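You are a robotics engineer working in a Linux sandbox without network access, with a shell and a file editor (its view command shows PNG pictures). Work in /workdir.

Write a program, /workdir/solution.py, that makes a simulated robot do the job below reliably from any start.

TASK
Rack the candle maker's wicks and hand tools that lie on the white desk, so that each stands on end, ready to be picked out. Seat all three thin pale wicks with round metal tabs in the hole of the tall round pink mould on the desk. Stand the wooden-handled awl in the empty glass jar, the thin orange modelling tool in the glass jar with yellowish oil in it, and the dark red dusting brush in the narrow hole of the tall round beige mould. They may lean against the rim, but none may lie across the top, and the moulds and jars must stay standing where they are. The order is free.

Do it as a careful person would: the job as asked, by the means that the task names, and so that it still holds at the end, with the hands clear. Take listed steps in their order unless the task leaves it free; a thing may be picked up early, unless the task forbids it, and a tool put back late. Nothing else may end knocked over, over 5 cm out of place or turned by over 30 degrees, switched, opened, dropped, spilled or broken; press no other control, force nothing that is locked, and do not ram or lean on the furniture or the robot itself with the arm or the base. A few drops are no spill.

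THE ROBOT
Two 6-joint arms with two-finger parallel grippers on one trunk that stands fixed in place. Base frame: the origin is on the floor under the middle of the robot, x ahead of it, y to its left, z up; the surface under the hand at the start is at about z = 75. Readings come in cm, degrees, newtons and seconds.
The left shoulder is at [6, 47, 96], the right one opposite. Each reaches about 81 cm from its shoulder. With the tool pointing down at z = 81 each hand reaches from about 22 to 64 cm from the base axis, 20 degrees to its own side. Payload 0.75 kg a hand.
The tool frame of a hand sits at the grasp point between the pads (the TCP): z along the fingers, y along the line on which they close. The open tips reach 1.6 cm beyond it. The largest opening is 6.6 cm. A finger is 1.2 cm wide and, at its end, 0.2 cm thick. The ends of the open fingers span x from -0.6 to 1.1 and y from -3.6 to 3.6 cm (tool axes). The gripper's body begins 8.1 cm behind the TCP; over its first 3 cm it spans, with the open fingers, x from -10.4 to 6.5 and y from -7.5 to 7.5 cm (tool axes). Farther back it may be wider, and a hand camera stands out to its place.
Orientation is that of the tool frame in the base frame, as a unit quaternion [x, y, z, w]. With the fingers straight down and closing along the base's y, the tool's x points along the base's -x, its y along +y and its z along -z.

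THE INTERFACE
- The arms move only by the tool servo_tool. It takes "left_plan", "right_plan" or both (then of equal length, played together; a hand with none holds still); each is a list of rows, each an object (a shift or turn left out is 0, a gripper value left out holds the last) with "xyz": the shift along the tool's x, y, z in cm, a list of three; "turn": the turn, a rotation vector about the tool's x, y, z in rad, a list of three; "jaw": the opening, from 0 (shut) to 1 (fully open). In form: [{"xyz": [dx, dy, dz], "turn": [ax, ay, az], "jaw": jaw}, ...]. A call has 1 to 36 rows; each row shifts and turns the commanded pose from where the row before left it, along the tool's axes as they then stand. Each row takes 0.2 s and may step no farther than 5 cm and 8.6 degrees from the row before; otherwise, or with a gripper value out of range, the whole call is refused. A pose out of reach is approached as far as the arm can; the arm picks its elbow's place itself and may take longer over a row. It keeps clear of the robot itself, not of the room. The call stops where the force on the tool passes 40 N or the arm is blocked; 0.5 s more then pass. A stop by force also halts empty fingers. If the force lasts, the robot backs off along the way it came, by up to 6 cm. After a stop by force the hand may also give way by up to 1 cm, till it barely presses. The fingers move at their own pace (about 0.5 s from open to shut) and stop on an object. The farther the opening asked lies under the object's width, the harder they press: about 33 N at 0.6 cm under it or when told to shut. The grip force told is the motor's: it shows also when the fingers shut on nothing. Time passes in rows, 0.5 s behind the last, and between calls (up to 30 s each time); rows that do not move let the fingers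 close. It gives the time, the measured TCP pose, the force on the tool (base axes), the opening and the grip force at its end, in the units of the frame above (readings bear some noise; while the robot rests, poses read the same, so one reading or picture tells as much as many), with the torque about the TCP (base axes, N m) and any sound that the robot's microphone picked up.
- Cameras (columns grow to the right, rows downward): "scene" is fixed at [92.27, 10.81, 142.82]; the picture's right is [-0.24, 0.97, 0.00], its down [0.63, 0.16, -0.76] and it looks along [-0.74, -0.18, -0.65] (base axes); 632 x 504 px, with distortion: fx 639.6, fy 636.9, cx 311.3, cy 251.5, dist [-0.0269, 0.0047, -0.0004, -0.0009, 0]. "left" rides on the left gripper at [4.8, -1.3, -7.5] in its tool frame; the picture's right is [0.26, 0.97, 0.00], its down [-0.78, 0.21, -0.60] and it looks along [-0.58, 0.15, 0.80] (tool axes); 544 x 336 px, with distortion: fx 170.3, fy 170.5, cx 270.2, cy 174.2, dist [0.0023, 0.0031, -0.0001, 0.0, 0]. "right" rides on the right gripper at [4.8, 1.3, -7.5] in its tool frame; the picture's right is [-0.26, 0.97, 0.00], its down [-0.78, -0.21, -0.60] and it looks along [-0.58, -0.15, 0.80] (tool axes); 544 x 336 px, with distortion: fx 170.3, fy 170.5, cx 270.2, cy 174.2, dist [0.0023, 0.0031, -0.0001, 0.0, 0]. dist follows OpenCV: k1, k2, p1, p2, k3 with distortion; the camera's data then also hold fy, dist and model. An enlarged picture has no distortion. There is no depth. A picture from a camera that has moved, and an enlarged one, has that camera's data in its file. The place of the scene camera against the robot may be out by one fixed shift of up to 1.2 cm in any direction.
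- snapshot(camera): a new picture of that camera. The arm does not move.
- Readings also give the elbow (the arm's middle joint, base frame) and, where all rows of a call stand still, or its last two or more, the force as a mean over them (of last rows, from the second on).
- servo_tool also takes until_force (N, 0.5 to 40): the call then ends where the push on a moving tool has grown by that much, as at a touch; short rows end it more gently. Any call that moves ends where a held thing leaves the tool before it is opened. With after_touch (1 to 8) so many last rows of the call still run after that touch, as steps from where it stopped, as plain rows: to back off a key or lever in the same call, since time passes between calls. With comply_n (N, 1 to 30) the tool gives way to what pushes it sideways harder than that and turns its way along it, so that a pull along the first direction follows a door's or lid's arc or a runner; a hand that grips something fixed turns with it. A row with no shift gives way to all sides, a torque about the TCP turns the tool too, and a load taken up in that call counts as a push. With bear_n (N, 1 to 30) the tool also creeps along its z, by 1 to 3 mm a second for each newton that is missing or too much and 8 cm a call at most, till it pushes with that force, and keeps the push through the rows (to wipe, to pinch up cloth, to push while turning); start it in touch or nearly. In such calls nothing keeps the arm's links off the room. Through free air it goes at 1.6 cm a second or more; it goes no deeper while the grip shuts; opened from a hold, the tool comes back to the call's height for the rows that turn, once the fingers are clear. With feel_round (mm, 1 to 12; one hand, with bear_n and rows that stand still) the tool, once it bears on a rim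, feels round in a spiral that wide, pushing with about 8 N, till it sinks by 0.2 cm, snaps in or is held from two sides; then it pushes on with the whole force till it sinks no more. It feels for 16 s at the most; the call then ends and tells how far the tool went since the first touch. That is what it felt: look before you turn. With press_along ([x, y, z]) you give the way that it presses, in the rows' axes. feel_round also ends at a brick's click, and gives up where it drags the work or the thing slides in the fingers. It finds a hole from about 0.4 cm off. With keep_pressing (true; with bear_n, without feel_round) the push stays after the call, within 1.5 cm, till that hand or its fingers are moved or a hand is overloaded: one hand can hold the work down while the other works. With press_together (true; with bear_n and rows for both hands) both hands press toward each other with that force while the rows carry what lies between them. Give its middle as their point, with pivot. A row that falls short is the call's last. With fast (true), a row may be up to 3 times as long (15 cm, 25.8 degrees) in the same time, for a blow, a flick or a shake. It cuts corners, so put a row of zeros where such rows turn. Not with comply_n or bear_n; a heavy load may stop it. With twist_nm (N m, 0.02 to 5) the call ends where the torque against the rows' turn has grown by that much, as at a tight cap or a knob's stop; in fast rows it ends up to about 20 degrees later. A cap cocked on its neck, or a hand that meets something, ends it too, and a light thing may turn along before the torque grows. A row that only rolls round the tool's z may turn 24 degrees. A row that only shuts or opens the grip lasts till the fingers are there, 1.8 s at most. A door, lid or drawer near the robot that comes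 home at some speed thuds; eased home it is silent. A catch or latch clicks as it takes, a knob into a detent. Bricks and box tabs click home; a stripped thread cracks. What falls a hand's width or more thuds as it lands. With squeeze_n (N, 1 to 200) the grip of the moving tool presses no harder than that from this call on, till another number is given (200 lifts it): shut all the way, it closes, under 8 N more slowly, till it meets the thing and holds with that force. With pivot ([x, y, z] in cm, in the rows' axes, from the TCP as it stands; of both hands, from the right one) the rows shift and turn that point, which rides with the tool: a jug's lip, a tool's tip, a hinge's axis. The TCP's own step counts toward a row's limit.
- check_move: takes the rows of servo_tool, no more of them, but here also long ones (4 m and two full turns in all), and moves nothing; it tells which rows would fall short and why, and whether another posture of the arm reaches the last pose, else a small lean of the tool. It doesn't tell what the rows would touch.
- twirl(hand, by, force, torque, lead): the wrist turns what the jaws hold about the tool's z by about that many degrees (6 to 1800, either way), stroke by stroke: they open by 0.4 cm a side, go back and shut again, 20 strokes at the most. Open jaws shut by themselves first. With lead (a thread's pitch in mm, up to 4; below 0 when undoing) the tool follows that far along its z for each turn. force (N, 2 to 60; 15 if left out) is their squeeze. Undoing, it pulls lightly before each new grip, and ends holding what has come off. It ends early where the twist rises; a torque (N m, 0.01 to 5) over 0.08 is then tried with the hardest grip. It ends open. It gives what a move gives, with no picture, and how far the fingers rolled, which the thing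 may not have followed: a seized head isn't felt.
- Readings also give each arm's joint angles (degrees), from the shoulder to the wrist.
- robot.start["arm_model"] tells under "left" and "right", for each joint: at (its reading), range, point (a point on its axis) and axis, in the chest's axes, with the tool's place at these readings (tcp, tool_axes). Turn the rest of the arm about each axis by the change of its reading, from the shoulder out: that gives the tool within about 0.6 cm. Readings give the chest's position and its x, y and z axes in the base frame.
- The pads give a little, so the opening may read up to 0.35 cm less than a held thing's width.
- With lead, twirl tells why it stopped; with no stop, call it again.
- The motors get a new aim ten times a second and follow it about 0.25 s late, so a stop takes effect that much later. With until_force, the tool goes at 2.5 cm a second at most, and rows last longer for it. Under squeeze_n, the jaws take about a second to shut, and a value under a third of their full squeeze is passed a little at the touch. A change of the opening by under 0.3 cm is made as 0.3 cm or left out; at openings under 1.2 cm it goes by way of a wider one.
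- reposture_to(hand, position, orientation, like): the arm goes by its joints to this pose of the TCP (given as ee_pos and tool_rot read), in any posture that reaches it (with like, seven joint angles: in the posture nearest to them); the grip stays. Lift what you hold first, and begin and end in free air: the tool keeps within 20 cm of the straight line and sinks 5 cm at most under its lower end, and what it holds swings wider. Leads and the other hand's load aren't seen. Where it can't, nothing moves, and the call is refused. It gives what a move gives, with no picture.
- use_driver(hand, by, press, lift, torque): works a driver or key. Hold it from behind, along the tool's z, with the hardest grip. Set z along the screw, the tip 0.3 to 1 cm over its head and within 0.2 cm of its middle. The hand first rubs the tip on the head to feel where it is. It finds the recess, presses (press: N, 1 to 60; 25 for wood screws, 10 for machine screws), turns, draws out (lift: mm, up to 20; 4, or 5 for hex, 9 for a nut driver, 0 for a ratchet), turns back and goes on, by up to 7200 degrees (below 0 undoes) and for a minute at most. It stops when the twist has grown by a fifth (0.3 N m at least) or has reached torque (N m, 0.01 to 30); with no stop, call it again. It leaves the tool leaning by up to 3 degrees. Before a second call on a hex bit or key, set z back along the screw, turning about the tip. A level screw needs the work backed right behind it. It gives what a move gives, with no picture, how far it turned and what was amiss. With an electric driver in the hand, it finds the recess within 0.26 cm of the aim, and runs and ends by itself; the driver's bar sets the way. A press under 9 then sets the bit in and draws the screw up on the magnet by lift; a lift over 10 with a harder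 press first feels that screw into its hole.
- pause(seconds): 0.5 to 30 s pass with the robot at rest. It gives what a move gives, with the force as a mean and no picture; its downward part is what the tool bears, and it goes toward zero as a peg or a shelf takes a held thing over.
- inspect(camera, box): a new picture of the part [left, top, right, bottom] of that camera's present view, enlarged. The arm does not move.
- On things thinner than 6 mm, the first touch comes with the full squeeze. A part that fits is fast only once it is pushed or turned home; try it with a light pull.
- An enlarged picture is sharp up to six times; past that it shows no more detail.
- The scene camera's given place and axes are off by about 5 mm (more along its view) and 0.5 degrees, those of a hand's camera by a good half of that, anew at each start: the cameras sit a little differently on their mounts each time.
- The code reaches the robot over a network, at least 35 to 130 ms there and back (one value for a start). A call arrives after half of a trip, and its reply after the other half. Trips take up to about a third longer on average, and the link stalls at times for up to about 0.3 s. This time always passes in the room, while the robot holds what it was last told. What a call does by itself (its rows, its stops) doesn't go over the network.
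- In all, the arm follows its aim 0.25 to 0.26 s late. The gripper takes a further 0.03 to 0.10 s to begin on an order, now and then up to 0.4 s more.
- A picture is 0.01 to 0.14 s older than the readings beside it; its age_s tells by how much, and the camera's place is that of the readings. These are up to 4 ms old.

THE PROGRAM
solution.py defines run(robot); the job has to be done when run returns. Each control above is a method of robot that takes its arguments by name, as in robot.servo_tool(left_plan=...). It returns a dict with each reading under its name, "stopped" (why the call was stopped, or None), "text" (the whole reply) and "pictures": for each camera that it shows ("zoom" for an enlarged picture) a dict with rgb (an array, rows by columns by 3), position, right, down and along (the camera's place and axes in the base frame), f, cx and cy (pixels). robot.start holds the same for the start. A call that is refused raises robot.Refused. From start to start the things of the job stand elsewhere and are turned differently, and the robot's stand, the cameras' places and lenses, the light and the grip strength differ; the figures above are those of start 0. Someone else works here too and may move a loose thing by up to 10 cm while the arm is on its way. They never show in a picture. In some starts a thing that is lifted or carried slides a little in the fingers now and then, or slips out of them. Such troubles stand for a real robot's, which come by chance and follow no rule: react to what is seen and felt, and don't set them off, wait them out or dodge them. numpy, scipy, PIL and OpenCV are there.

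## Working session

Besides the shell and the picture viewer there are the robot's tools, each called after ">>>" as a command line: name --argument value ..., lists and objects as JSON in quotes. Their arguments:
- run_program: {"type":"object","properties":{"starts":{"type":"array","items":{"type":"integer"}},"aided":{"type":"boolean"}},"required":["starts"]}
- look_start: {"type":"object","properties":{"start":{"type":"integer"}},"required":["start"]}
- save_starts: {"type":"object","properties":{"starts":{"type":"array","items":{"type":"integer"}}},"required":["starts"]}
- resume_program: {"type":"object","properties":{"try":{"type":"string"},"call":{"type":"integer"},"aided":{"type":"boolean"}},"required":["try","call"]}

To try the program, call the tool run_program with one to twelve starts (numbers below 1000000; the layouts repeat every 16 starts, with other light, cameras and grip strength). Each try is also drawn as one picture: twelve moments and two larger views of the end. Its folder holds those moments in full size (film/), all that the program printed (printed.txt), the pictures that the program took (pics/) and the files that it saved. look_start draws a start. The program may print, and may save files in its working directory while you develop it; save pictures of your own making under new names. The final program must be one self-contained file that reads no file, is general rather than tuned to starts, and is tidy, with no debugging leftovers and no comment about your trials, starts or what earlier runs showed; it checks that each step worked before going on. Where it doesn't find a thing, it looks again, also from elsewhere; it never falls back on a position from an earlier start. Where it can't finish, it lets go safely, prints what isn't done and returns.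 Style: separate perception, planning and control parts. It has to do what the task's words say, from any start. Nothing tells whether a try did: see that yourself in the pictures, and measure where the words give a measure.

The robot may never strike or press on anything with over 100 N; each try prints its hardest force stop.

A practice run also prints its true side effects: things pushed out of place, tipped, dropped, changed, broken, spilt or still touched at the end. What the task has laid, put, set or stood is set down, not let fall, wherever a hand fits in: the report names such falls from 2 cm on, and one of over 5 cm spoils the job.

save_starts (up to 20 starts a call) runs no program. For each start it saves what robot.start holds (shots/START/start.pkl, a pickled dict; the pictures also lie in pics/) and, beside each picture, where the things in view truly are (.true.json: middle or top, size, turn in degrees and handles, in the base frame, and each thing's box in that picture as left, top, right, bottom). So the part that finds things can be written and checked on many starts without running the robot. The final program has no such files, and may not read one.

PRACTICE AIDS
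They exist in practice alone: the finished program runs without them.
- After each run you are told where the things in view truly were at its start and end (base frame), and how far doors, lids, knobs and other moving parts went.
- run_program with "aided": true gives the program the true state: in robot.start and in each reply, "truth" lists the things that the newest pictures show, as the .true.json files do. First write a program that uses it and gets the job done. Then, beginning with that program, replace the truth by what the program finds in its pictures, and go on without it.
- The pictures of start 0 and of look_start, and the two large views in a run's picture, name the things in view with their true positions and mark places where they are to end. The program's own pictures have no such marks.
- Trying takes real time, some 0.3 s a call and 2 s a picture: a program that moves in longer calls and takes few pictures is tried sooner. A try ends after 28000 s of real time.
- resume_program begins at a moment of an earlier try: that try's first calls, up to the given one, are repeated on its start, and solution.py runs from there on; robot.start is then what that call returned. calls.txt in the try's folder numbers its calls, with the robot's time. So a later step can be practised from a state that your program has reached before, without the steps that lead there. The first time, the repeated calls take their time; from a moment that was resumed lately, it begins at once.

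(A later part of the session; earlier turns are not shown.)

>>> run_program --starts '[829,900,901,902,903,904,905,906,907,908,909,910]'

```text
start 829: the program ran to its end; ended at 558 s after 722 calls; force stops 0; side effects: none; picture: runs/083_start829/film.png
truly, at the start (base frame, cm): tabbed wick middle [27.0, 20.0, 75.3], turned -90.0 degrees; tall pink tulip mould middle [41.9, 22.3, 78.0], turned 168.0 degrees; tabbed wick middle [37.0, 12.0, 75.4], turned -90.0 degrees; tabbed wick middle [27.0, 28.0, 75.3], turned -90.0 degrees; wooden awl middle [28.8, 4.8, 75.7], turned 39.0 degrees; empty candle jar middle [51.4, -1.3, 78.4], turned 7.0 degrees; orange modelling tool middle [33.1, -11.1, 75.5], turned -73.0 degrees; empty candle jar middle [53.2, 9.5, 78.4], turned 85.0 degrees; dusting brush middle [44.7, -28.2, 75.6], turned 38.0 degrees; tall rosebud mould middle [47.6, -16.9, 78.0], turned -92.0 degrees; warming plate cord middle [59.9, -24.0, 75.7]; warming plate middle [68.8, 26.3, 80.4], turned -88.0 degrees
truly, at the end (base frame, cm): tabbed wick middle [41.5, 24.1, 82.0], turned -10.0 degrees; tall pink tulip mould middle [41.9, 22.3, 78.0], turned 168.0 degrees; tabbed wick middle [42.7, 21.9, 82.0], turned 71.0 degrees; tabbed wick middle [41.5, 21.9, 82.0], turned -27.0 degrees; wooden awl middle [50.2, -2.1, 81.2], turned 32.0 degrees; empty candle jar middle [51.4, -1.3, 78.4], turned 7.0 degrees; orange modelling tool middle [55.3, 8.0, 82.4], turned 152.0 degrees; empty candle jar middle [53.0, 9.5, 78.4], turned 82.0 degrees; dusting brush middle [51.0, -18.8, 84.8], turned -31.0 degrees; tall rosebud mould middle [47.6, -16.9, 78.0], turned -92.0 degrees
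truly, parts that move: fan button slides from 0 (shut) to 2 (open) mm: -0 at the start, -0 to -0 on the way, -0 at the end; warming plate minus key slides from 0 (shut) to 2 (open) mm: -0 at the start, -0 to -0 on the way, -0 at the end; fan rotor turns from 0 (shut) to 360 (open) degrees: 0 at the start, 0 to 0 on the way, 0 at the end; warming plate plus key slides from 0 (shut) to 2 (open) mm: -0 at the start, -0 to -0 on the way, -0 at the end; dial turns from 0 (shut) to 355 (open) degrees: 0 at the start, 0 to 0 on the way, 0 at the end; wick case lid turns from 0 (shut) to 125 (open) degrees: -0 at the start, -0 to -0 on the way, -0 at the end
All wicks and tools stand in their holders.

start 900: the program ran to its end; ended at 514 s after 600 calls; force stops 0; side effects: none; picture: runs/083_start900/film.png
truly, at the start (base frame, cm): tabbed wick middle [27.0, 20.0, 75.3], turned -90.0 degrees; tall pink tulip mould middle [46.2, 22.1, 78.0], turned -108.0 degrees; tabbed wick middle [37.0, 12.0, 75.4], turned -90.0 degrees; tabbed wick middle [27.0, 28.0, 75.3], turned -90.0 degrees; wooden awl middle [34.8, -1.1, 75.7], turned -46.0 degrees; empty candle jar middle [52.9, 1.8, 78.4], turned -91.0 degrees; orange modelling tool middle [24.3, -22.5, 75.5], turned -98.0 degrees; empty candle jar middle [48.0, 11.1, 78.4], turned 66.0 degrees; dusting brush middle [32.0, -42.9, 75.6], turned -76.0 degrees; tall rosebud mould middle [43.1, -12.7, 78.0], turned -71.0 degrees; warming plate cord middle [59.9, -24.0, 75.7]
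truly, at the end (base frame, cm): tabbed wick middle [45.4, 22.0, 82.0], turned 102.0 degrees; tall pink tulip mould middle [46.2, 22.1, 78.0], turned -108.0 degrees; tabbed wick middle [46.7, 21.7, 82.0], turned -156.0 degrees; tabbed wick middle [46.9, 23.8, 81.9], turned 57.0 degrees; wooden awl middle [51.4, 1.8, 81.2], turned -4.0 degrees; empty candle jar middle [52.9, 1.8, 78.4], turned -91.0 degrees; orange modelling tool middle [45.3, 10.8, 82.5], turned 3.0 degrees; empty candle jar middle [48.0, 11.1, 78.4], turned 66.0 degrees; dusting brush middle [42.6, -8.9, 84.8], turned 96.0 degrees; tall rosebud mould middle [43.1, -12.7, 78.0], turned -70.0 degrees; small weighing cup middle [16.5, 67.5, 77.3], turned -90.0 degrees; warming plate cord middle [59.9, -24.0, 75.7]
truly, parts that move: fan button slides from 0 (shut) to 2 (open) mm: -0 at the start, -0 to -0 on the way, -0 at the end; fan rotor turns from 0 (shut) to 360 (open) degrees: 0 at the start, 0 to 0 on the way, 0 at the end; wick case lid turns from 0 (shut) to 125 (open) degrees: -0 at the start, -0 to -0 on the way, -0 at the end; dial turns from 0 (shut) to 355 (open) degrees: 0 at the start, 0 to 0 on the way, 0 at the end
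All wicks and tools stand in their holders.

start 901: the program ran to its end; ended at 544 s after 632 calls; force stops 0; side effects: none; picture: runs/083_start901/film.png
truly, at the start (base frame, cm): tabbed wick middle [27.0, 30.0, 75.3], turned -90.0 degrees; tall pink tulip mould middle [53.3, 32.2, 78.0], turned 34.0 degrees; tabbed wick middle [37.0, 22.0, 75.4], turned -90.0 degrees; tabbed wick middle [27.0, 38.0, 75.3], turned -90.0 degrees; wooden awl middle [31.3, 14.0, 75.7], turned 172.0 degrees; empty candle jar middle [48.2, 6.4, 78.4], turned 43.0 degrees; orange modelling tool middle [31.2, 3.7, 75.5], turned -162.0 degrees; empty candle jar middle [49.4, 20.5, 78.4], turned 178.0 degrees; dusting brush middle [32.3, -28.5, 75.6], turned -91.0 degrees; tall rosebud mould middle [51.0, -5.7, 78.0], turned 12.0 degrees; warming plate cord middle [59.9, -14.0, 75.7]; warming plate middle [68.8, 36.3, 80.4], turned -88.0 degrees; fan button middle [70.4, 14.1, 77.9], slid to -0.0 (shut 0.0, open 0.2)
truly, at the end (base frame, cm): tabbed wick middle [54.0, 32.2, 82.0], turned 57.0 degrees; tall pink tulip mould middle [53.3, 32.2, 78.0], turned 34.0 degrees; tabbed wick middle [52.1, 33.6, 82.0], turned -120.0 degrees; tabbed wick middle [52.7, 31.9, 82.0], turned -14.0 degrees; wooden awl middle [47.9, 7.8, 81.2], turned -82.0 degrees; empty candle jar middle [48.2, 6.4, 78.4], turned 43.0 degrees; orange modelling tool middle [52.1, 20.4, 82.4], turned 179.0 degrees; empty candle jar middle [49.4, 20.5, 78.4], turned 178.0 degrees; dusting brush middle [47.7, -3.6, 84.8], turned 148.0 degrees; tall rosebud mould middle [51.0, -5.7, 78.0], turned 12.0 degrees
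truly, parts that move: fan button slides from 0 (shut) to 2 (open) mm: -0 at the start, -0 to -0 on the way, -0 at the end; fan rotor turns from 0 (shut) to 360 (open) degrees: 0 at the start, 0 to 0 on the way, 0 at the end; dial turns from 0 (shut) to 355 (open) degrees: 0 at the start, 0 to 0 on the way, 0 at the end
Trying again: the wick is not where it was seen
Trying again: the modelling tool is not where it was seen
All wicks and tools stand in their holders.

start 902: the program ran to its end; ended at 528 s after 595 calls; force stops 0; side effects: none; picture: runs/083_start902/film.png
truly, at the start (base frame, cm): tabbed wick middle [27.0, 25.0, 75.3], turned -90.0 degrees; tall pink tulip mould middle [52.5, 28.8, 78.0], turned -105.0 degrees; tabbed wick middle [37.0, 17.0, 75.4], turned -90.0 degrees; tabbed wick middle [27.0, 33.0, 75.3], turned -90.0 degrees; wooden awl middle [28.9, 4.5, 75.7], turned 0.0 degrees; empty candle jar middle [52.3, 2.5, 78.4], turned -44.0 degrees; orange modelling tool middle [37.5, -9.2, 75.5], turned -81.0 degrees; empty candle jar middle [53.3, 14.4, 78.4], turned -76.0 degrees; dusting brush middle [35.2, -34.0, 75.6], turned -129.0 degrees; tall rosebud mould middle [46.3, -10.0, 78.0], turned 129.0 degrees; warming plate cord middle [59.9, -19.0, 75.7]
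truly, at the end (base frame, cm): tabbed wick middle [51.7, 28.4, 82.0], turned 48.0 degrees; tall pink tulip mould middle [52.5, 28.8, 78.0], turned -105.0 degrees; tabbed wick middle [53.1, 28.8, 82.0], turned 94.0 degrees; tabbed wick middle [51.3, 30.2, 82.0], turned 62.0 degrees; wooden awl middle [50.9, 2.0, 81.2], turned 28.0 degrees; empty candle jar middle [52.3, 2.5, 78.4], turned -44.0 degrees; orange modelling tool middle [55.1, 16.4, 82.5], turned -137.0 degrees; empty candle jar middle [53.3, 14.4, 78.4], turned -76.0 degrees; dusting brush middle [46.0, -6.1, 84.8], turned 95.0 degrees; tall rosebud mould middle [46.3, -10.0, 78.0], turned 129.0 degrees
truly, parts that move: fan button slides from 0 (shut) to 2 (open) mm: -0 at the start, -0 to -0 on the way, -0 at the end; fan rotor turns from 0 (shut) to 360 (open) degrees: 0 at the start, 0 to 0 on the way, 0 at the end; dial turns from 0 (shut) to 355 (open) degrees: 0 at the start, 0 to 0 on the way, 0 at the end
All wicks and tools stand in their holders.

start 903: the program ran to its end; ended at 557 s after 653 calls; force stops 0; side effects: none; picture: runs/083_start903/film.png
truly, at the start (base frame, cm): tabbed wick middle [27.0, 25.0, 75.3], turned -90.0 degrees; tall pink tulip mould middle [42.8, 28.1, 78.0], turned -115.0 degrees; tabbed wick middle [37.0, 17.0, 75.4], turned -90.0 degrees; tabbed wick middle [27.0, 33.0, 75.3], turned -90.0 degrees; wooden awl middle [24.6, -6.9, 75.7], turned -93.0 degrees; empty candle jar middle [44.0, 4.0, 78.4], turned -90.0 degrees; orange modelling tool middle [36.3, -10.9, 75.5], turned -85.0 degrees; empty candle jar middle [51.2, 13.6, 78.4], turned -160.0 degrees; dusting brush middle [41.4, -32.5, 75.6], turned -86.0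 degrees; tall rosebud mould middle [47.6, -9.2, 78.0], turned -177.0 degrees; warming plate cord middle [59.9, -19.0, 75.7]; fan button middle [70.4, 9.1, 77.9], slid to -0.0 (shut 0.0, open 0.2)
truly, at the end (base frame, cm): tabbed wick middle [42.8, 28.8, 82.0], turned 177.0 degrees; tall pink tulip mould middle [42.8, 28.1, 78.0], turned -115.0 degrees; tabbed wick middle [43.3, 27.6, 82.0], turned -93.0 degrees; tabbed wick middle [41.3, 27.1, 82.0], turned 161.0 degrees; wooden awl middle [44.7, 2.6, 81.2], turned 116.0 degrees; empty candle jar middle [44.0, 4.0, 78.4], turned -90.0 degrees; orange modelling tool middle [53.9, 13.3, 82.4], turned 176.0 degrees; empty candle jar middle [51.2, 13.6, 78.4], turned -160.0 degrees; dusting brush middle [44.2, -7.5, 85.0], turned 148.0 degrees; tall rosebud mould middle [47.6, -9.2, 78.0], turned -177.0 degrees
truly, parts that move: fan button slides from 0 (shut) to 2 (open) mm: -0 at the start, -0 to -0 on the way, -0 at the end; fan rotor turns from 0 (shut) to 360 (open) degrees: 0 at the start, 0 to 0 on the way, 0 at the end; dial turns from 0 (shut) to 355 (open) degrees: 0 at the start, 0 to 0 on the way, 0 at the end; wick case lid turns from 0 (shut) to 125 (open) degrees: -0 at the start, -0 to -0 on the way, -0 at the end
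Trying again: the brush does not come to rest over the hole
All wicks and tools stand in their holders.

start 904: the program ran to its end; ended at 485 s after 599 calls; force stops 0; side effects: none; picture: runs/083_start904/film.png
truly, at the start (base frame, cm): tabbed wick middle [27.0, 25.0, 75.3], turned -90.0 degrees; tall pink tulip mould middle [47.5, 27.8, 78.0], turned -65.0 degrees; tabbed wick middle [37.0, 17.0, 75.4], turned -90.0 degrees; tabbed wick middle [27.0, 33.0, 75.3], turned -90.0 degrees; wooden awl middle [29.5, 6.6, 75.7], turned 162.0 degrees; empty candle jar middle [44.0, 4.0, 78.4], turned -90.0 degrees; orange modelling tool middle [32.1, -8.1, 75.5], turned -104.0 degrees; empty candle jar middle [52.3, 17.2, 78.4], turned 82.0 degrees; dusting brush middle [26.4, -9.3, 75.6], turned 98.0 degrees; tall rosebud mould middle [48.2, -12.0, 78.0], turned -117.0 degrees; warming plate cord middle [59.9, -19.0, 75.7]
truly, at the end (base frame, cm): tabbed wick middle [46.9, 27.8, 82.0], turned 54.0 degrees; tall pink tulip mould middle [47.5, 27.8, 78.0], turned -65.0 degrees; tabbed wick middle [48.1, 27.4, 82.0], turned -155.0 degrees; tabbed wick middle [48.0, 28.8, 82.0], turned 78.0 degrees; wooden awl middle [44.6, 5.4, 81.2], turned -115.0 degrees; empty candle jar middle [44.0, 4.0, 78.4], turned -90.0 degrees; orange modelling tool middle [54.7, 18.6, 82.4], turned -149.0 degrees; empty candle jar middle [52.3, 17.2, 78.4], turned 82.0 degrees; dusting brush middle [47.9, -8.1, 84.8], turned 94.0 degrees; tall rosebud mould middle [48.2, -12.0, 78.0], turned -117.0 degrees
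truly, parts that move: fan button slides from 0 (shut) to 2 (open) mm: -0 at the start, -0 to -0 on the way, -0 at the end; fan rotor turns from 0 (shut) to 360 (open) degrees: 0 at the start, 0 to 0 on the way, 0 at the end; wick case lid turns from 0 (shut) to 125 (open) degrees: -0 at the start, -0 to -0 on the way, -0 at the end; dial turns from 0 (shut) to 355 (open) degrees: 0 at the start, 0 to 0 on the way, 0 at the end
All wicks and tools stand in their holders.

start 905: the program ran to its end; ended at 472 s after 611 calls; force stops 0; side effects: none; picture: runs/083_start905/film.png
truly, at the start (base frame, cm): tabbed wick middle [27.0, 20.0, 75.3], turned -90.0 degrees; tall pink tulip mould middle [40.6, 23.8, 78.0], turned -111.0 degrees; tabbed wick middle [37.0, 12.0, 75.4], turned -90.0 degrees; tabbed wick middle [27.0, 28.0, 75.3], turned -90.0 degrees; wooden awl middle [28.8, 5.8, 75.7], turned -171.0 degrees; empty candle jar middle [44.0, -1.0, 78.4], turned -90.0 degrees; orange modelling tool middle [30.4, -8.0, 75.5], turned -173.0 degrees; empty candle jar middle [51.5, 12.1, 78.4], turned 102.0 degrees; dusting brush middle [35.3, -36.3, 75.6], turned -32.0 degrees; tall rosebud mould middle [50.1, -19.4, 78.0], turned 167.0 degrees; warming plate cord middle [59.9, -24.0, 75.7]
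truly, at the end (base frame, cm): tabbed wick middle [41.2, 24.1, 82.0], turned 135.0 degrees; tall pink tulip mould middle [40.6, 23.8, 78.0], turned -111.0 degrees; tabbed wick middle [40.2, 23.2, 82.0], turned -136.0 degrees; tabbed wick middle [40.0, 24.7, 82.0], turned 92.0 degrees; wooden awl middle [43.0, -2.1, 81.2], turned 55.0 degrees; empty candle jar middle [44.0, -1.0, 78.4], turned -90.0 degrees; orange modelling tool middle [52.5, 9.6, 82.5], turned -63.0 degrees; empty candle jar middle [51.5, 12.1, 78.4], turned 102.0 degrees; dusting brush middle [53.1, -22.0, 84.8], turned -39.0 degrees; tall rosebud mould middle [50.1, -19.4, 78.0], turned 167.0 degrees
truly, parts that move: fan rotor turns from 0 (shut) to 360 (open) degrees: 0 at the start, 0 to 0 on the way, 0 at the end; fan button slides from 0 (shut) to 2 (open) mm: -0 at the start, -0 to -0 on the way, -0 at the end; dial turns from 0 (shut) to 355 (open) degrees: 0 at the start, 0 to 0 on the way, 0 at the end; wick case lid turns from 0 (shut) to 125 (open) degrees: -0 at the start, -0 to -0 on the way, -0 at the end
All wicks and tools stand in their holders.

start 906: the program ran to its end; ended at 547 s after 662 calls; force stops 0; side effects: none; picture: runs/083_start906/film.png
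truly, at the start (base frame, cm): tabbed wick middle [27.0, 20.0, 75.3], turned -90.0 degrees; tall pink tulip mould middle [54.2, 23.5, 78.0], turned 104.0 degrees; tabbed wick middle [37.0, 12.0, 75.4], turned -90.0 degrees; tabbed wick middle [27.0, 28.0, 75.3], turned -90.0 degrees; wooden awl middle [26.1, -8.1, 75.7], turned -96.0 degrees; empty candle jar middle [44.0, -1.0, 78.4], turned -90.0 degrees; orange modelling tool middle [35.0, -0.3, 75.5], turned 77.0 degrees; empty candle jar middle [51.5, 13.7, 78.4], turned -111.0 degrees; dusting brush middle [40.3, -37.2, 75.6], turned -8.0 degrees; tall rosebud mould middle [52.1, -11.3, 78.0], turned -21.0 degrees; warming plate middle [68.8, 26.3, 80.4], turned -88.0 degrees
truly, at the end (base frame, cm): tabbed wick middle [53.0, 24.9, 81.9], turned 142.0 degrees; tall pink tulip mould middle [54.2, 23.5, 78.0], turned 105.0 degrees; tabbed wick middle [54.9, 23.5, 82.0], turned 56.0 degrees; tabbed wick middle [53.8, 22.8, 82.0], turned 161.0 degrees; wooden awl middle [44.6, 0.3, 81.2], turned -116.0 degrees; empty candle jar middle [44.0, -1.0, 78.4], turned -90.0 degrees; orange modelling tool middle [53.7, 15.3, 82.4], turned 37.0 degrees; empty candle jar middle [51.5, 13.7, 78.4], turned -111.0 degrees; dusting brush middle [48.1, -11.5, 84.8], turned -177.0 degrees; tall rosebud mould middle [52.1, -11.3, 78.0], turned -21.0 degrees; small weighing cup middle [16.5, 67.5, 77.3], turned -90.0 degrees; warming plate cord middle [59.9, -24.0, 75.7]
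truly, parts that move: fan button slides from 0 (shut) to 2 (open) mm: -0 at the start, -0 to -0 on the way, -0 at the end; fan rotor turns from 0 (shut) to 360 (open) degrees: 0 at the start, 0 to 0 on the way, 0 at the end; dial turns from 0 (shut) to 355 (open) degrees: 0 at the start, 0 to 0 on the way, 0 at the end
Trying again: the jaws missed the wick
All wicks and tools stand in their holders.

start 907: the program ran to its end; ended at 522 s after 626 calls; force stops 0; side effects: none; picture: runs/083_start907/film.png
truly, at the start (base frame, cm): tabbed wick middle [32.0, 25.0, 75.3], turned -90.0 degrees; tall pink tulip mould middle [54.6, 25.6, 78.0], turned 164.0 degrees; tabbed wick middle [42.0, 17.0, 75.4], turned -90.0 degrees; tabbed wick middle [32.0, 33.0, 75.3], turned -90.0 degrees; wooden awl middle [30.2, -4.2, 75.7], turned -105.0 degrees; empty candle jar middle [47.3, -6.6, 78.4], turned -13.0 degrees; orange modelling tool middle [49.6, 4.0, 75.5], turned 6.0 degrees; empty candle jar middle [50.0, 13.0, 78.4], turned -90.0 degrees; dusting brush middle [39.9, -18.9, 75.6], turned 9.0 degrees; tall rosebud mould middle [55.2, -18.8, 78.0], turned -132.0 degrees; warming plate cord middle [64.9, -19.0, 75.7]
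truly, at the end (base frame, cm): tabbed wick middle [53.5, 25.5, 82.0], turned 106.0 degrees; tall pink tulip mould middle [54.6, 25.6, 78.0], turned 164.0 degrees; tabbed wick middle [54.6, 24.7, 82.0], turned -129.0 degrees; tabbed wick middle [54.9, 26.1, 82.0], turned 106.0 degrees; wooden awl middle [47.2, -5.1, 81.2], turned -89.0 degrees; empty candle jar middle [47.3, -6.6, 78.4], turned -13.0 degrees; orange modelling tool middle [48.8, 15.5, 82.4], turned -64.0 degrees; empty candle jar middle [50.0, 13.0, 78.4], turned -90.0 degrees; dusting brush middle [54.9, -22.7, 84.8], turned -93.0 degrees; tall rosebud mould middle [55.2, -18.8, 78.0], turned -132.0 degrees
truly, parts that move: fan button slides from 0 (shut) to 2 (open) mm: -0 at the start, -0 to -0 on the way, -0 at the end; fan rotor turns from 0 (shut) to 360 (open) degrees: 0 at the start, 0 to 0 on the way, 0 at the end; dial turns from 0 (shut) to 355 (open) degrees: 0 at the start, 0 to 0 on the way, 0 at the end; wick case lid turns from 0 (shut) to 125 (open) degrees: -0 at the start, -0 to -0 on the way, -0 at the end
All wicks and tools stand in their holders.

start 908: the program ran to its end; ended at 505 s after 612 calls; force stops 0; side effects: none; picture: runs/083_start908/film.png
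truly, at the start (base frame, cm): tabbed wick middle [27.0, 20.0, 75.3], turned -90.0 degrees; tall pink tulip mould middle [43.8, 21.1, 78.0], turned 163.0 degrees; tabbed wick middle [37.0, 12.0, 75.4], turned -90.0 degrees; tabbed wick middle [27.0, 28.0, 75.3], turned -90.0 degrees; wooden awl middle [35.7, 20.9, 75.7], turned 99.0 degrees; empty candle jar middle [49.4, -3.7, 78.4], turned 95.0 degrees; orange modelling tool middle [31.0, -3.8, 75.5], turned -147.0 degrees; empty candle jar middle [53.2, 16.9, 78.4], turned -174.0 degrees; dusting brush middle [39.5, -25.5, 75.6], turned 1.0 degrees; tall rosebud mould middle [43.7, -16.6, 78.0], turned 86.0 degrees; warming plate cord middle [59.9, -24.0, 75.7]; warming plate middle [68.8, 26.3, 80.4], turned -88.0 degrees
truly, at the end (base frame, cm): tabbed wick middle [43.2, 20.9, 82.0], turned 35.0 degrees; tall pink tulip mould middle [43.8, 21.1, 78.0], turned 163.0 degrees; tabbed wick middle [44.4, 20.8, 82.0], turned 106.0 degrees; tabbed wick middle [43.6, 22.9, 82.0], turned 16.0 degrees; wooden awl middle [49.2, -2.2, 81.2], turned -84.0 degrees; empty candle jar middle [49.4, -3.7, 78.4], turned 95.0 degrees; orange modelling tool middle [55.9, 17.2, 82.4], turned -175.0 degrees; empty candle jar middle [53.2, 16.9, 78.4], turned -174.0 degrees; dusting brush middle [43.4, -12.7, 84.8], turned 95.0 degrees; tall rosebud mould middle [43.7, -16.6, 78.0], turned 86.0 degrees; small weighing cup middle [16.5, 67.5, 77.3], turned -90.0 degrees; warming plate cord middle [59.9, -24.0, 75.7]
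truly, parts that move: fan button slides from 0 (shut) to 2 (open) mm: -0 at the start, -0 to -0 on the way, -0 at the end; fan rotor turns from 0 (shut) to 360 (open) degrees: 0 at the start, 0 to 0 on the way, 0 at the end; wick case lid turns from 0 (shut) to 125 (open) degrees: -0 at the start, -0 to -0 on the way, -0 at the end; dial turns from 0 (shut) to 355 (open) degrees: 0 at the start, 0 to 0 on the way, 0 at the end
All wicks and tools stand in their holders.

start 909: the program ran to its end; ended at 457 s after 591 calls; force stops 0; side effects: none; picture: runs/083_start909/film.png
truly, at the start (base frame, cm): tabbed wick middle [27.0, 20.0, 75.3], turned -90.0 degrees; tall pink tulip mould middle [41.9, 22.3, 78.0], turned 168.0 degrees; tabbed wick middle [37.0, 12.0, 75.4], turned -90.0 degrees; tabbed wick middle [27.0, 28.0, 75.3], turned -90.0 degrees; wooden awl middle [28.8, 4.8, 75.7], turned 39.0 degrees; empty candle jar middle [51.4, -1.3, 78.4], turned 7.0 degrees; orange modelling tool middle [33.1, -11.1, 75.5], turned -73.0 degrees; empty candle jar middle [53.2, 9.5, 78.4], turned 85.0 degrees; dusting brush middle [44.7, -28.2, 75.6], turned 38.0 degrees; tall rosebud mould middle [47.6, -16.9, 78.0], turned -92.0 degrees; warming plate cord middle [59.9, -24.0, 75.7]; warming plate middle [68.8, 26.3, 80.4], turned -88.0 degrees; fan button middle [70.4, 4.1, 77.9], slid to -0.0 (shut 0.0, open 0.2)
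truly, at the end (base frame, cm): tabbed wick middle [41.3, 22.3, 82.0], turned 92.0 degrees; tall pink tulip mould middle [41.9, 22.3, 78.0], turned 168.0 degrees; tabbed wick middle [42.5, 23.2, 82.0], turned -131.0 degrees; tabbed wick middle [42.5, 21.9, 82.0], turned 107.0 degrees; wooden awl middle [50.4, -2.4, 81.2], turned 39.0 degrees; empty candle jar middle [51.4, -1.3, 78.4], turned 7.0 degrees; orange modelling tool middle [55.5, 11.0, 82.4], turned -145.0 degrees; empty candle jar middle [53.2, 9.5, 78.4], turned 85.0 degrees; dusting brush middle [46.4, -13.2, 84.9], turned 104.0 degrees; tall rosebud mould middle [47.6, -16.9, 78.0], turned -92.0 degrees; small weighing cup middle [16.5, 67.5, 77.3], turned -90.0 degrees
truly, parts that move: fan button slides from 0 (shut) to 2 (open) mm: -0 at the start, -0 to -0 on the way, -0 at the end; fan rotor turns from 0 (shut) to 360 (open) degrees: 0 at the start, 0 to 0 on the way, 0 at the end; dial turns from 0 (shut) to 355 (open) degrees: 0 at the start, 0 to 0 on the way, 0 at the end; wick case lid turns from 0 (shut) to 125 (open) degrees: -0 at the start, -0 to -0 on the way, -0 at the end
Trying again: the pink mould is not where it was seen
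All wicks and tools stand in their holders.

start 910: the program ran to its end; ended at 510 s after 646 calls; force stops 0; side effects: none; picture: runs/083_start910/film.png
truly, at the start (base frame, cm): tabbed wick middle [32.0, 20.0, 75.3], turned -90.0 degrees; tall pink tulip mould middle [52.8, 23.4, 78.0], turned 14.0 degrees; tabbed wick middle [42.0, 12.0, 75.4], turned -90.0 degrees; tabbed wick middle [32.0, 28.0, 75.3], turned -90.0 degrees; wooden awl middle [31.6, 9.7, 75.7], turned 72.0 degrees; empty candle jar middle [49.0, -4.4, 78.4], turned 74.0 degrees; orange modelling tool middle [36.3, -5.4, 75.5], turned -147.0 degrees; empty candle jar middle [56.7, 8.9, 78.4], turned -75.0 degrees; dusting brush middle [32.8, -22.5, 75.6], turned 38.0 degrees; tall rosebud mould middle [54.4, -15.4, 78.0], turned 87.0 degrees; warming plate middle [73.8, 26.3, 80.4], turned -88.0 degrees; warming plate cord middle [64.9, -24.0, 75.7]
truly, at the end (base frame, cm): tabbed wick middle [52.4, 24.4, 82.0], turned 130.0 degrees; tall pink tulip mould middle [52.8, 23.4, 78.0], turned 14.0 degrees; tabbed wick middle [52.5, 22.9, 82.0], turned -110.0 degrees; tabbed wick middle [53.6, 23.6, 82.0], turned 140.0 degrees; wooden awl middle [48.7, -3.0, 81.2], turned -79.0 degrees; empty candle jar middle [49.0, -4.4, 78.4], turned 74.0 degrees; orange modelling tool middle [58.4, 11.0, 82.4], turned -128.0 degrees; empty candle jar middle [56.7, 8.9, 78.4], turned -75.0 degrees; dusting brush middle [50.8, -13.6, 84.8], turned 152.0 degrees; tall rosebud mould middle [54.4, -15.4, 78.0], turned 87.0 degrees; small weighing cup middle [21.5, 67.5, 77.3], turned -90.0 degrees
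truly, parts that move: fan button slides from 0 (shut) to 2 (open) mm: -0 at the start, -0 to -0 on the way, -0 at the end; fan rotor turns from 0 (shut) to 360 (open) degrees: 0 at the start, 0 to 0 on the way, 0 at the end; dial turns from 0 (shut) to 355 (open) degrees: 0 at the start, 0 to 0 on the way, 0 at the end
Trying again: the pink mould is not where it was seen
All wicks and tools stand in their holders.
```

```bash
cd /workdir && sed -n 330,800p solution.py
```

```text
        return cv2.remap(layer, pixels, None, cv2.INTER_LINEAR).reshape(points.shape[:-1] + layer.shape[2:])

    def layer(self, make, *arguments):
        """What make draws from this picture, blurred; each is worked out once."""
        sharp, soft = ((make, arguments, blur) for blur in (0.0, self.blur))
        if sharp not in self._layers:
            self._layers[sharp] = make(self.but(blur=0.0), *arguments).astype(np.float32)
        if soft not in self._layers:
            self._layers[soft] = blurred(self._layers[sharp], self.blur)
        return self._layers[soft]

    def outline(self, lines):
        """How well edges run along the pieces of lines given by their points: 1 at best, 0 by chance."""
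        across, down = np.moveaxis(unit(np.diff(self.project(lines), axis=-2)), -1, 0)
        edge = self.sample(self.layer(edges), (lines[..., 1:, :] + lines[..., :-1, :]) / 2)
        return edge[..., 0] * (down ** 2 - across ** 2) - 2 * edge[..., 1] * across * down


def tones(view):
    """Brightness, redness and yellowness against the desk, as logarithms."""
    red, green, blue = np.moveaxis(np.log(blurred(view.rgb, 0.7) + 8) - view.tint, -1, 0)
    bright = np.maximum(red, green)
    return np.dstack([bright - np.percentile(bright[::4, ::4], 92), red - green, green - blue])


def edges(view):
    """Edges as vectors up to 1 long, at twice the angle of their normal, so that their sign drops out."""
    weighted = view.layer(tones) * np.float32([1.0, 1.0, 1.5])
    dx, dy = (cv2.Sobel(weighted, -1, *order, scale=1 / 8) for order in ((1, 0), (0, 1)))
    xx, yy, xy = (blurred(product.sum(2), 0.8) for product in (dx * dx, dy * dy, dx * dy))
    return np.dstack([xx - yy, 2 * xy]) / (np.sqrt(xx + yy) * (np.sqrt(xx + yy) + 0.015) + 1e-9)[..., None]


def shown(view):
    """0 on the black robot and where there is no picture."""
    bright, red, _ = np.moveaxis(view.layer(tones), -1, 0)
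    return ramp(bright + 2 * np.maximum(red - 0.15, 0), -1.1, -0.8)


def burnt(view):
    """Where the picture is so bright that its red is at the end of its range."""
    return blurred(view.rgb[..., 0], 0.7) > 248


def redness(view, colour):
    """A thing that is burnt out may be redder than it shows, and so nearer to the colour."""
    red = view.layer(tones)[..., 1]
    return np.where(burnt(view), np.clip(colour[0], red, 1.8 * red), red)


def likeness(view, colour):
    """1 where the picture has the colour. A pale one differs so little from the desk that it is given
    a gentle slope, on which only the contrast to the surroundings counts."""
    bright, red, yellow = np.moveaxis(view.layer(tones), -1, 0)
    strength = np.dot(colour, colour)
    if strength < 0.05:
        return 4 * np.exp(-5 * np.sqrt((red - colour[0]) ** 2 + (yellow - colour[1]) ** 2
                                       + (0.2 * np.minimum(bright + 0.4, 0)) ** 2))
    red = redness(view, colour)
    along = (red * colour[0] + yellow * colour[1]) / strength
    aside = np.abs(red * colour[1] - yellow * colour[0]) / strength
    return ramp(along, 0.5, 0.75) * ramp(along, 1.55, 1.3) * ramp(aside, 0.3, 0.15)


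def greyness(view, colour):
    """0 on a holder of that red colour, in light or shade, and 1 on a grey or pale thing before it."""
    return ramp(redness(view, colour) / colour[0], 0.7, 0.15)


def plan_view(tiles, low, high):
    """Joins pictures from one place into the view of a camera there that looks straight down at the
    part of the desk between the corners low and high."""
    place = tiles[0].place
    f = PLAN_DETAIL * (place[2] - DESK_Z)
    row, column = PLAN_DETAIL * (place[:2] - low)
    matrix = np.array([[f, 0, column], [0, f, row], [0, 0, 1]]) @ np.array([EY, EX, -UP])
    size = tuple(int(n) for n in PLAN_DETAIL * np.subtract(high, low)[::-1])
    total = 0
    for tile in tiles:
        across, down = (np.clip(np.minimum(np.arange(n), np.arange(n)[::-1]) - 3, 0, 40) for n in tile.size)
        weight = np.outer(down, across).astype(np.float32)
        total = total + cv2.warpPerspective(np.dstack([tile.rgb * weight[..., None], weight]),
                                            matrix @ np.linalg.inv(tile.matrix), size)
    return View(total[..., :3] / np.maximum(total[..., 3:], 1e-3), place, matrix, tiles[0].tint)


def arc(middle, first, second, radius, degrees):
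    """Points round a batch of middles, from the direction first toward second."""
    angle = np.asarray(degrees)[:, None] * DEG
    return middle[:, None] + radius * (np.cos(angle) * first[:, None] + np.sin(angle) * second[:, None])


def rod_scores(view, rods, sunk=0.0):
    """How well each of a batch of rods shows in the view, but for a length that is sunk in a holder.

    Its body must stand out by its colour and stop at its ends, and the rest must show its outline."""
    kind = rods.kind
    side = np.cross(rods.axis, unit(rods.foot - view.place))
    side, sine = unit(side), max(np.linalg.norm(side, axis=-1).mean(), 0.4)

    def beside(distances, offsets):
        return rods.at(distances)[:, None] + np.asarray(offsets)[..., None] * side[:, None, None]

    start, end = max(kind.body[0], sunk), kind.body[1]
    near_ends = np.r_[start + 0.2, start + 0.5, end - 0.5, end - 0.2]
    past_ends = np.r_[start, start, end, end] + np.r_[-0.2, -0.6, 0.6, 0.2] / sine ** 2     # seen end-on, they bulge
    distances = np.r_[near_ends, past_ends, np.linspace(start + 1, end - 1, 11)]
    radius = kind.radius(np.clip(distances, start, end))
    strip = beside(distances, [-radius - 0.2, radius + 0.2, 0 * radius, -radius / 2, radius / 2])
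    colour = view.sample(view.layer(likeness, kind.colour), strip)
    free = view.sample(view.free, strip[:, 2])
    contrast = free * np.tanh(1.5 * np.maximum(colour[:, 2:].mean(1) - colour[:, :2].max(1), 0))
    if kind.tab:
        # An edge may pass through the pale colour, but only a stem differs from both sides alike.
        left, right, inside = np.moveaxis(view.sample(view.layer(tones), strip[:, :3]) * [0.15, 1, 1], 1, 0)
        contrast *= ramp(np.sum(unit(inside - left) * unit(inside - right), -1), -0.2, 0.3)
        across = view.sample(view.layer(tones), beside(np.zeros(1), kind.tab * np.c_[[-0.65, 0.65, -1.6, 1.6]]))
        rest = view.outline(arc(rods.foot, side, np.cross(side, rods.axis), kind.tab, np.arange(0, 361, 30)))
        rest = rest.mean(1) + 0.5 * np.tanh(4 * np.linalg.norm(across[:, :2] - across[:, 2:], axis=-1).min((1, 2)))
    else:
        bare = np.linspace(*((end, kind.length - 0.3) if end < kind.length else (0.5, start)), 8)
        rest = view.outline(beside(bare, np.outer([-1, 1], kind.radius(bare)))).mean((1, 2))
    covered = 1 - free * view.sample(view.layer(shown), strip[:, 2])
    body = np.maximum(contrast, 0.3 * covered)[:, 8:].mean(1)
    ends = (contrast[:, :4] * free[:, 4:8] - contrast[:, 4:8]).mean(1)
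    return body * (0.85 if sunk else 0.7 + 0.3 * rest) + 0.25 * ends


def tab_scores(view, rods):
    """How well each of a batch of upright rods shows its tab, as a grey disc before its red holder."""
    kind = rods.kind
    side = unit(np.cross(rods.axis, rods.foot - view.place))

    def grey(share):
        ring = arc(rods.foot, side, np.cross(side, rods.axis), share * kind.tab, np.arange(0, 360, 15))
        return view.sample(view.layer(greyness, kind.holder.colour), ring).mean(1)

    return grey(0.4) * grey(0.8) * (1 - grey(1.25))


def holder_scores(view, holders):
    """How well each of a batch of holders shows in the view, by its outline and its mouth or content."""
    kind, mouth = holders.kind, holders.mouth
    left = unit(np.cross(holders.axis, mouth - view.place))
    far = np.cross(left, holders.axis)
    all_round = np.arange(0, 361, 20)

    def ring(radius, degrees=all_round, middle=mouth):
        return arc(middle, far, left, radius, degrees)

    drops = np.linspace(0.5, 0.8 * kind.height, 6)[:, None] * holders.axis[..., None, None, :]
    flanks = view.outline(ring(kind.radius, (-95, 95))[:, :, None] - drops).mean((1, 2))
    if kind.glass:
        rim = np.mean([view.outline(ring(1.015 * radius)) for radius in (kind.hole, kind.radius)], (0, 2))
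        inside = np.hstack([ring(1.5, all_round[1::3], mouth - drop * holders.axis) for drop in (4.2, 5.5)])
        oily = np.median(view.sample(view.layer(tones), inside)[..., 2], 1) > 0.08
        return rim + 0.3 * flanks - 0.4 * (oily != (kind is OIL_JAR))
    hole = 0
    for width in (0.15, 0.35, 0.6):
        inner, outer = (view.sample(view.layer(tones), ring(kind.hole + by, all_round[1:]))[..., 0]
                        for by in (-width, width))
        hole += np.tanh((outer - inner) / 0.3).mean(1) / 3
    face = ring(0.75 * kind.radius, all_round[1:])
    face = np.minimum(view.sample(view.layer(likeness, kind.colour), face), 1).mean(1)
    return face * (0.9 * hole + 0.2 * flanks)


def best_fit(view, scores, vary, reach, step, rounds=3):
    """The thing that shows best among vary(offsets), on a grid of offsets and then on finer ones.

    Where the picture leaves it open, small offsets are preferred."""
    reach, step, best = np.array(reach, float), np.array(step, float), np.zeros(len(reach))
    pull = 0.02 / reach ** 2
    for _ in range(rounds):
        grid = best + combinations(*(np.arange(-n, n + 1) for n in np.round(reach / step))).T * step
        parts = np.array_split(grid, len(grid) // 2000 + 1)
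        values = np.concatenate([scores(view, vary(*part.T[..., None])) for part in parts])
        index = np.argmax(values - grid ** 2 @ pull)
        best, reach, step = grid[index], step, step / 3
    return replace(vary(*best[:, None]), score=values[index])


def fit_lying(view, rod, reach, swing=9 * DEG):
    """The lying rod as the view shows it, within reach (along and across) of where it is thought to be."""
    along = unit(level(rod.axis))
    across = np.cross(UP, along)
    fine = 1.0 if rod.kind.tab else 2.0

    def vary(ahead, aside, angle):
        return lying_rod(rod.kind, rod.middle + ahead * along + aside * across, along + angle * across)

    return best_fit(view, rod_scores, vary, (*reach, swing), (0.45, 0.12 * fine, 1.5 * DEG * fine))


def fit_holder(view, holder, reach):
    return best_fit(view, holder_scores, lambda x, y: holder.shifted(x * EX + y * EY), (reach, reach), (0.15, 0.15))


def peaks(layer, spacing, most):
    """Rows and columns of the highest local maxima."""
    tops = np.argwhere((layer > 0) & (layer >= cv2.dilate(layer, np.ones((spacing, spacing), np.uint8))))
    return tops[np.argsort(-layer[tuple(tops.T)])[:most]]


def on_desk(points):
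    return np.all((points[..., :2] > (WORK_X[0], WORK_Y[0])) & (points[..., :2] < (WORK_X[1], WORK_Y[1])), -1)


def seek_holders(plan, kind, known):
    """Likely places of a holder of that shape in a plan of the desk: the known ones, and where
    edges form a ring as wide as its mouth."""
    scale = (plan.place[2] - DESK_Z) / (plan.place[2] - DESK_Z - kind.height) * PLAN_DETAIL
    radius = scale * ((kind.hole + kind.radius) / 2 if kind.glass else kind.hole)
    down, across = np.indices((2 * int(radius) + 17,) * 2) - (int(radius) + 8)
    distance = np.hypot(across, down) + 1e-6
    ring = np.exp(-((distance - radius) / 3) ** 2) / distance ** 2
    edge = plan.layer(edges)
    votes = (cv2.filter2D(edge[..., 0], -1, ring * (across ** 2 - down ** 2))
             + cv2.filter2D(edge[..., 1], -1, ring * 2 * across * down))
    mouths = plan.cast(peaks(votes, 15, 80)[:, ::-1], DESK_Z + kind.height)
    mouths = mouths[on_desk(mouths)]
    if len(mouths):
        mouths = mouths[np.argsort(-holder_scores(plan.but(blur=1.5), Holder(kind, mouths)))[:8]]
    return [fit_holder(plan, Holder(kind, mouth), 0.6) for mouth in [*known, *mouths]]


def find_holders(plan, desk):
    """The holders in a plan of the desk. One that is still where it was is taken on less evidence."""
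    found = {}
    for kind in HOLDER_KINDS:
        known = [desk.holders[kind].mouth] if kind in desk.holders else []
        best = SURE_HOLDER
        for holder in seek_holders(plan, kind, known):
            score = holder.score + sum(0.2 * (np.linalg.norm(holder.mouth - mouth) < 1) for mouth in known)
            free = all(np.linalg.norm(holder.mouth - other.mouth) > 5.5
                       for other in found.values() if other.kind is not kind)
            if score > best and free:
                found[kind], best = holder, score
    return found


def tab_shade(view, rod):
    """From -1 to 1, how much darker than the desk round it the foot of a lying rod is."""
    side = np.cross(UP, rod.axis)[None]
    tab = arc(rod.foot[None], side, UP[None], 0.6 * rod.kind.tab, np.arange(0, 360, 30))
    round_it = arc(rod.foot[None], side, -rod.axis[None], 3 * rod.kind.tab, np.arange(-30, 211, 20))
    tab, round_it = (view.sample(view.layer(tones), points)[..., 0] for points in (tab, round_it))
    return np.tanh((np.percentile(round_it, 35) - tab.mean()) / 0.15)


def desk_share(view, rod):
    """How much of what is beside a lying rod looks like the white desk."""
    aside = (rod.kind.thickness / 2 + 0.8) * np.cross(UP, rod.axis)
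    spots = rod.at(np.linspace(0, rod.kind.length, 12)) + np.array([[aside], [-aside]])
    bright, red, yellow = view.sample(view.layer(tones), spots).T
    return np.mean((bright > -0.6) & (np.hypot(red, yellow) < 0.13))


def seek_rods(plan, kind):
    """Likely places of a rod of that kind in a plan of the desk, starting from thin streaks of its colour."""
    width = int(PLAN_DETAIL * (2 * kind.thickness + 0.3)) | 1
    thin = cv2.morphologyEx(plan.layer(likeness, kind.colour), cv2.MORPH_TOPHAT, np.ones((width, width), np.uint8))
    seeds = peaks(blurred(np.minimum(thin, 1), max(width / 8, 1.5)) - 0.2, 15, 1000)
    seeds = plan.cast(seeds[:, ::-1], DESK_Z + np.mean(kind.rest))
    directions = heading(np.arange(0, 360, 2 if kind.tab else 4) * DEG)
    leads = []
    for seed in seeds[on_desk(seeds)][:100 * kind.count]:
        scores = rod_scores(plan, lying_rod(kind, seed, directions))
        forth = directions[scores.argmax()]
        back = directions[np.argmax(scores + (directions @ forth < -0.9))]
        leads.append((scores.max(), seed, (forth, back)))
    rods = []
    for _, seed, ways in sorted(leads, key=lambda lead: -lead[0]):
        if len(rods) < kind.count + 4 and all(segment_distance(seed, rod.foot, rod.head) > 0.6 for rod in rods):
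            ways = [fit_lying(plan, lying_rod(kind, seed, way), (5, 0.6), 3 * DEG) for way in ways]
            rod = max(ways, key=lambda way: way.score + 0.5 * tab_shade(plan, way))
            if all(np.linalg.norm(rod.middle - other.middle) > 1 for other in rods):
                rods.append(rod)
    return rods


def rod_distance(rod, foot, head):
    """How far most of the rod's body is from the line between the two points."""
    return np.median(segment_distance(rod.at(np.linspace(*rod.kind.body, 7)), foot, head))


def clearest(rods, desk, spacing):
    """Of all that was taken for lying rods the clearest: one in each place, and no more than there can be."""
    kept = []
    for rod in sorted(rods, key=lambda each: -each.score):
        most = rod.kind.count if rod.score > CLEAR_ROD else desk.missing(rod.kind)
        if (desk.tally(rod.kind, kept) < most
                and all(rod_distance(rod, other.foot, other.head) > spacing for other in kept)):
            kept.append(rod)
    return kept


def find_rods(plan, desk):
    """The rods that lie in a plan of the desk. What may be one that stands in a holder is left out,
    unless a rod is known to lie just there."""
    def in_plan(points):
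        return plan.cast(plan.project(np.array(points)), DESK_Z + 0.4)

    found = []
    for rod in (rod for kind in ROD_KINDS for rod in seek_rods(plan, kind)):
        rod.score -= 0.15 * sum(np.linalg.norm(rod.middle - blank) < 4 for blank in desk.blanks)
        taken = [rod_distance(rod, *in_plan([other.foot, other.head])) < 2.0 for other in desk.standing()]
        for holder in desk.holders.values():
            taken.append(segment_distance(holder.at(0), rod.foot, rod.head) < holder.kind.radius - 0.7)
            if holder.kind is rod.kind.holder and desk.mates(rod.kind):
                taken.append(segment_distance(in_plan(holder.mouth), rod.foot, rod.head) < holder.kind.hole + 0.5)
        known = any(other.kind is rod.kind and rod_distance(rod, other.foot, other.head) < 0.2 for other in desk.lying)
        if rod.score > SURE_ROD and desk_share(plan, rod) > 0.3 and (known or not any(taken)):
            found.append(rod)
    return clearest(found, desk, 1.0)


def sight_holder(view, holder, reach, step):
    """Where the holder seems to be to a camera that is turned against its readings. Reach and step
    count aside, up, round the line of sight and, if given, along it."""
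    sight = holder.mouth - view.place
    side = unit(np.cross(UP, sight))

    def vary(aside, up, roll, farther=0.0):
        swing = turn(up * side + aside * np.cross(side, unit(sight)) + roll * sight, 1 / np.linalg.norm(sight))
        mouth = view.place + swing @ sight + farther * (swing @ unit(sight))
        return Holder(holder.kind, mouth, axis=swing @ holder.axis)

    return best_fit(view.but(blur=1.0), holder_scores, vary, reach, step, rounds=2)


def pin(view, seen, holder):
    """The view with its camera moved so that the seen holder comes to where that is thought to be.
    Whatever it shows near the holder is then right relative to it."""
    back = turn_between(seen.axis, UP)
    return view.but(place=holder.mouth + back @ (view.place - seen.mouth), matrix=view.matrix @ back.T)


def across_sight(view, rod):
    """Two directions square to the line of sight to the rod: across the rod and along it."""
    side = unit(np.cross(rod.axis, rod.middle - view.place))
    return side, unit(np.cross(rod.middle - view.place, side))


def fit_held(view, rod, reach):
    """The rod in the air as the view shows it, at the distance where it is thought to be."""
    side, up = across_sight(view, rod)
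    centre = np.mean(rod.kind.body)
    fine = 1.0 if rod.kind.tab else 2.0

    def vary(ahead, aside, angle, nod):
        axis = unit(rod.axis + angle * side + nod * np.cross(side, rod.axis))
        return Rod(rod.kind, rod.middle + ahead * up + aside * side - centre * axis, axis)

    return best_fit(view, rod_scores, vary, (max(reach, 2.0), reach, (5 + 3 * reach) * DEG, 4 * DEG),
                    (0.3, 0.12 * fine, 1.5 * DEG * fine, 4 * DEG))


class Sighting(NamedTuple):
    eye: np.ndarray
    rod: Rod
    marks: list             # distance from the foot, and doubts across and along the rod


def sight_rod(view, rod, reach, roll):
    """What a pinned view, whose camera may be rolled by that much, shows of a rod in the air, or
    None. If need be, it is sought farther off."""
    for wider in (1, 1.8):
        seen = fit_held(view, rod, wider * reach)
        if seen.score > SURE_ROD:
            return Sighting(view.place, seen, [(at, 0.08 + roll * (at + 2), 0.3 + 0.03 * at) for at in rod.kind.body])
    return None


def sight_tab(view, rod):
    """What a pinned view shows of the tab of a rod that is close over its holder, or None. The
    stems are all alike, but those that stand in the holder show no tab."""
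    side, up = across_sight(view, rod)
    seen = best_fit(view, tab_scores, lambda a, b: rod.shifted(a * side + b * up), (2.0, 1.6), (0.1, 0.1))
    return Sighting(view.place, seen, [(0.0, 0.12, 0.18)]) if seen.score > SURE_ROD else None


def fuse(sightings, expected):
    """The rod that best explains what pinned views show of it, by least squares on its foot and
    head. Also gives how far its foot may be off: without bounds, if the views disagree."""
    length = expected.kind.length
    rows, values = [], []

    def claim(direction, shares, rod, doubt):
        rows.append(np.outer(shares, direction).ravel() / doubt)
        values.append(rows[-1] @ np.r_[rod.foot, rod.head])

    for direction, doubt in ((EX, 2.5), (EY, 2.5), (UP, 1.0)):
        claim(direction, (0.3, 0.7), expected, doubt)
        claim(direction, (-1, 1), expected, 4 * DEG * length)
    claim(expected.axis, (-1, 1), expected, 0.02)
    for eye, rod, marks in sightings:
        side = unit(np.cross(rod.axis, rod.foot - eye))
        for distance, across, along in marks:
            shares = (1 - distance / length, distance / length)
            claim(side, shares, rod, across)
            claim(unit(np.cross(side, rod.at(distance) - eye)), shares, rod, along)
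    rows, values = np.array(rows), np.array(values)
    spread = np.linalg.inv(rows.T @ rows)
    foot, head = np.split(spread @ rows.T @ values, 2)
    misfit = np.sum((rows @ np.r_[foot, head] - values) ** 2) / (len(rows) - 6)
    doubt = np.sqrt(np.linalg.eigvalsh(spread[:2, :2])[-1]) if misfit < 2.2 else np.inf
    return Rod(expected.kind, foot, unit(head - foot), misfit), doubt


def looks_double(view, rod):
    """Whether a stem shows so wide before its red holder that there are two side by side."""
    side, _ = across_sight(view, rod)
    offsets = np.linspace(-3, 3, 25)[:, None] * rod.kind.thickness * side
    strip = rod.at(np.linspace(0.3, 0.9, 12) * rod.kind.length)[:, None] + offsets
    grey = view.sample(view.layer(greyness, rod.kind.holder.colour) * view.free, strip)
    widths = grey[np.all(grey[:, [0, -1]] < 0.2, 1)].sum(1) / 4
    return len(widths) > 2 and np.median(widths) > 1.55


def find_standing(views, kind, holder, known, most):
    """The rods, so many at most, that pinned views show standing in the holder. Any beyond the known
    ones has to show well in several; where the views leave it open, a known one keeps its place."""
    depth, hole = holder.kind.height - holder.kind.floor, holder.kind.hole

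    def within(radius, x, y):
        return (x * EX + y * EY) * radius / np.maximum(np.hypot(x, y), radius)

    def vary(foot_x, foot_y, neck_x, neck_y):
        foot = within(hole - 1.5 * kind.tab, foot_x, foot_y) - depth * UP
        return Rod(kind, holder.mouth + foot, unit(within(hole + 0.2, neck_x, neck_y) - foot))

    def each_view(all_views, rods):
        return np.array([rod_scores(view, rods, depth - 0.2) for view in all_views])

    def scores(all_views, rods):
        strays = [np.linalg.norm(rods.head - holder.mouth - rod.head, axis=-1) for rod in known]
        bonus = 0.1 * ramp(np.min(strays, 0, initial=np.inf), 1.5, 0.5)
        return np.sqrt(np.maximum(each_view(all_views, rods), 0.1)).mean(0) ** 2 + bonus

    found = []
    reach = np.array([hole - 1.5 * kind.tab] * 2 + [hole] * 2)
    while len(found) < most:
        rest = [view.without(found) for view in views]
        rod = best_fit(rest, scores, vary, reach, reach / [4, 4, 11, 11], 2)
        showings = np.sum(each_view(rest, Rod(kind, rod.foot[None], rod.axis[None])) > SURE_ROD)
        if showings < (1 if len(found) < len(known) and rod.score > SURE_ROD else 2):
            break
        found.append(rod)
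    for rod in list(found):
        rest = [view.without(other for other in found if other is not rod) for view in views]
        if len(found) < min(len(known), most) and sum(looks_double(view, rod) for view in rest) > 1:
            found.append(rod)
    return found


class Eyes:
    """Takes enlarged pictures with the three cameras."""

    def __init__(self, robot):
        self.robot = robot
        self.scene = View.of(robot.start["pictures"]["scene"])

    def _whole(self, camera):
        return self.scene if camera == "scene" else View.of(self.robot.snapshot(camera=camera)["pictures"][camera])

    def _part(self, camera, whole, low, high):
        reply = self.robot.inspect(camera=camera, box=[int(edge) for edge in (*low, *high)])
        return View.of(reply["pictures"]["zoom"], whole.tint).but(place=whole.place)

    def look(self, camera, points, margin):
```

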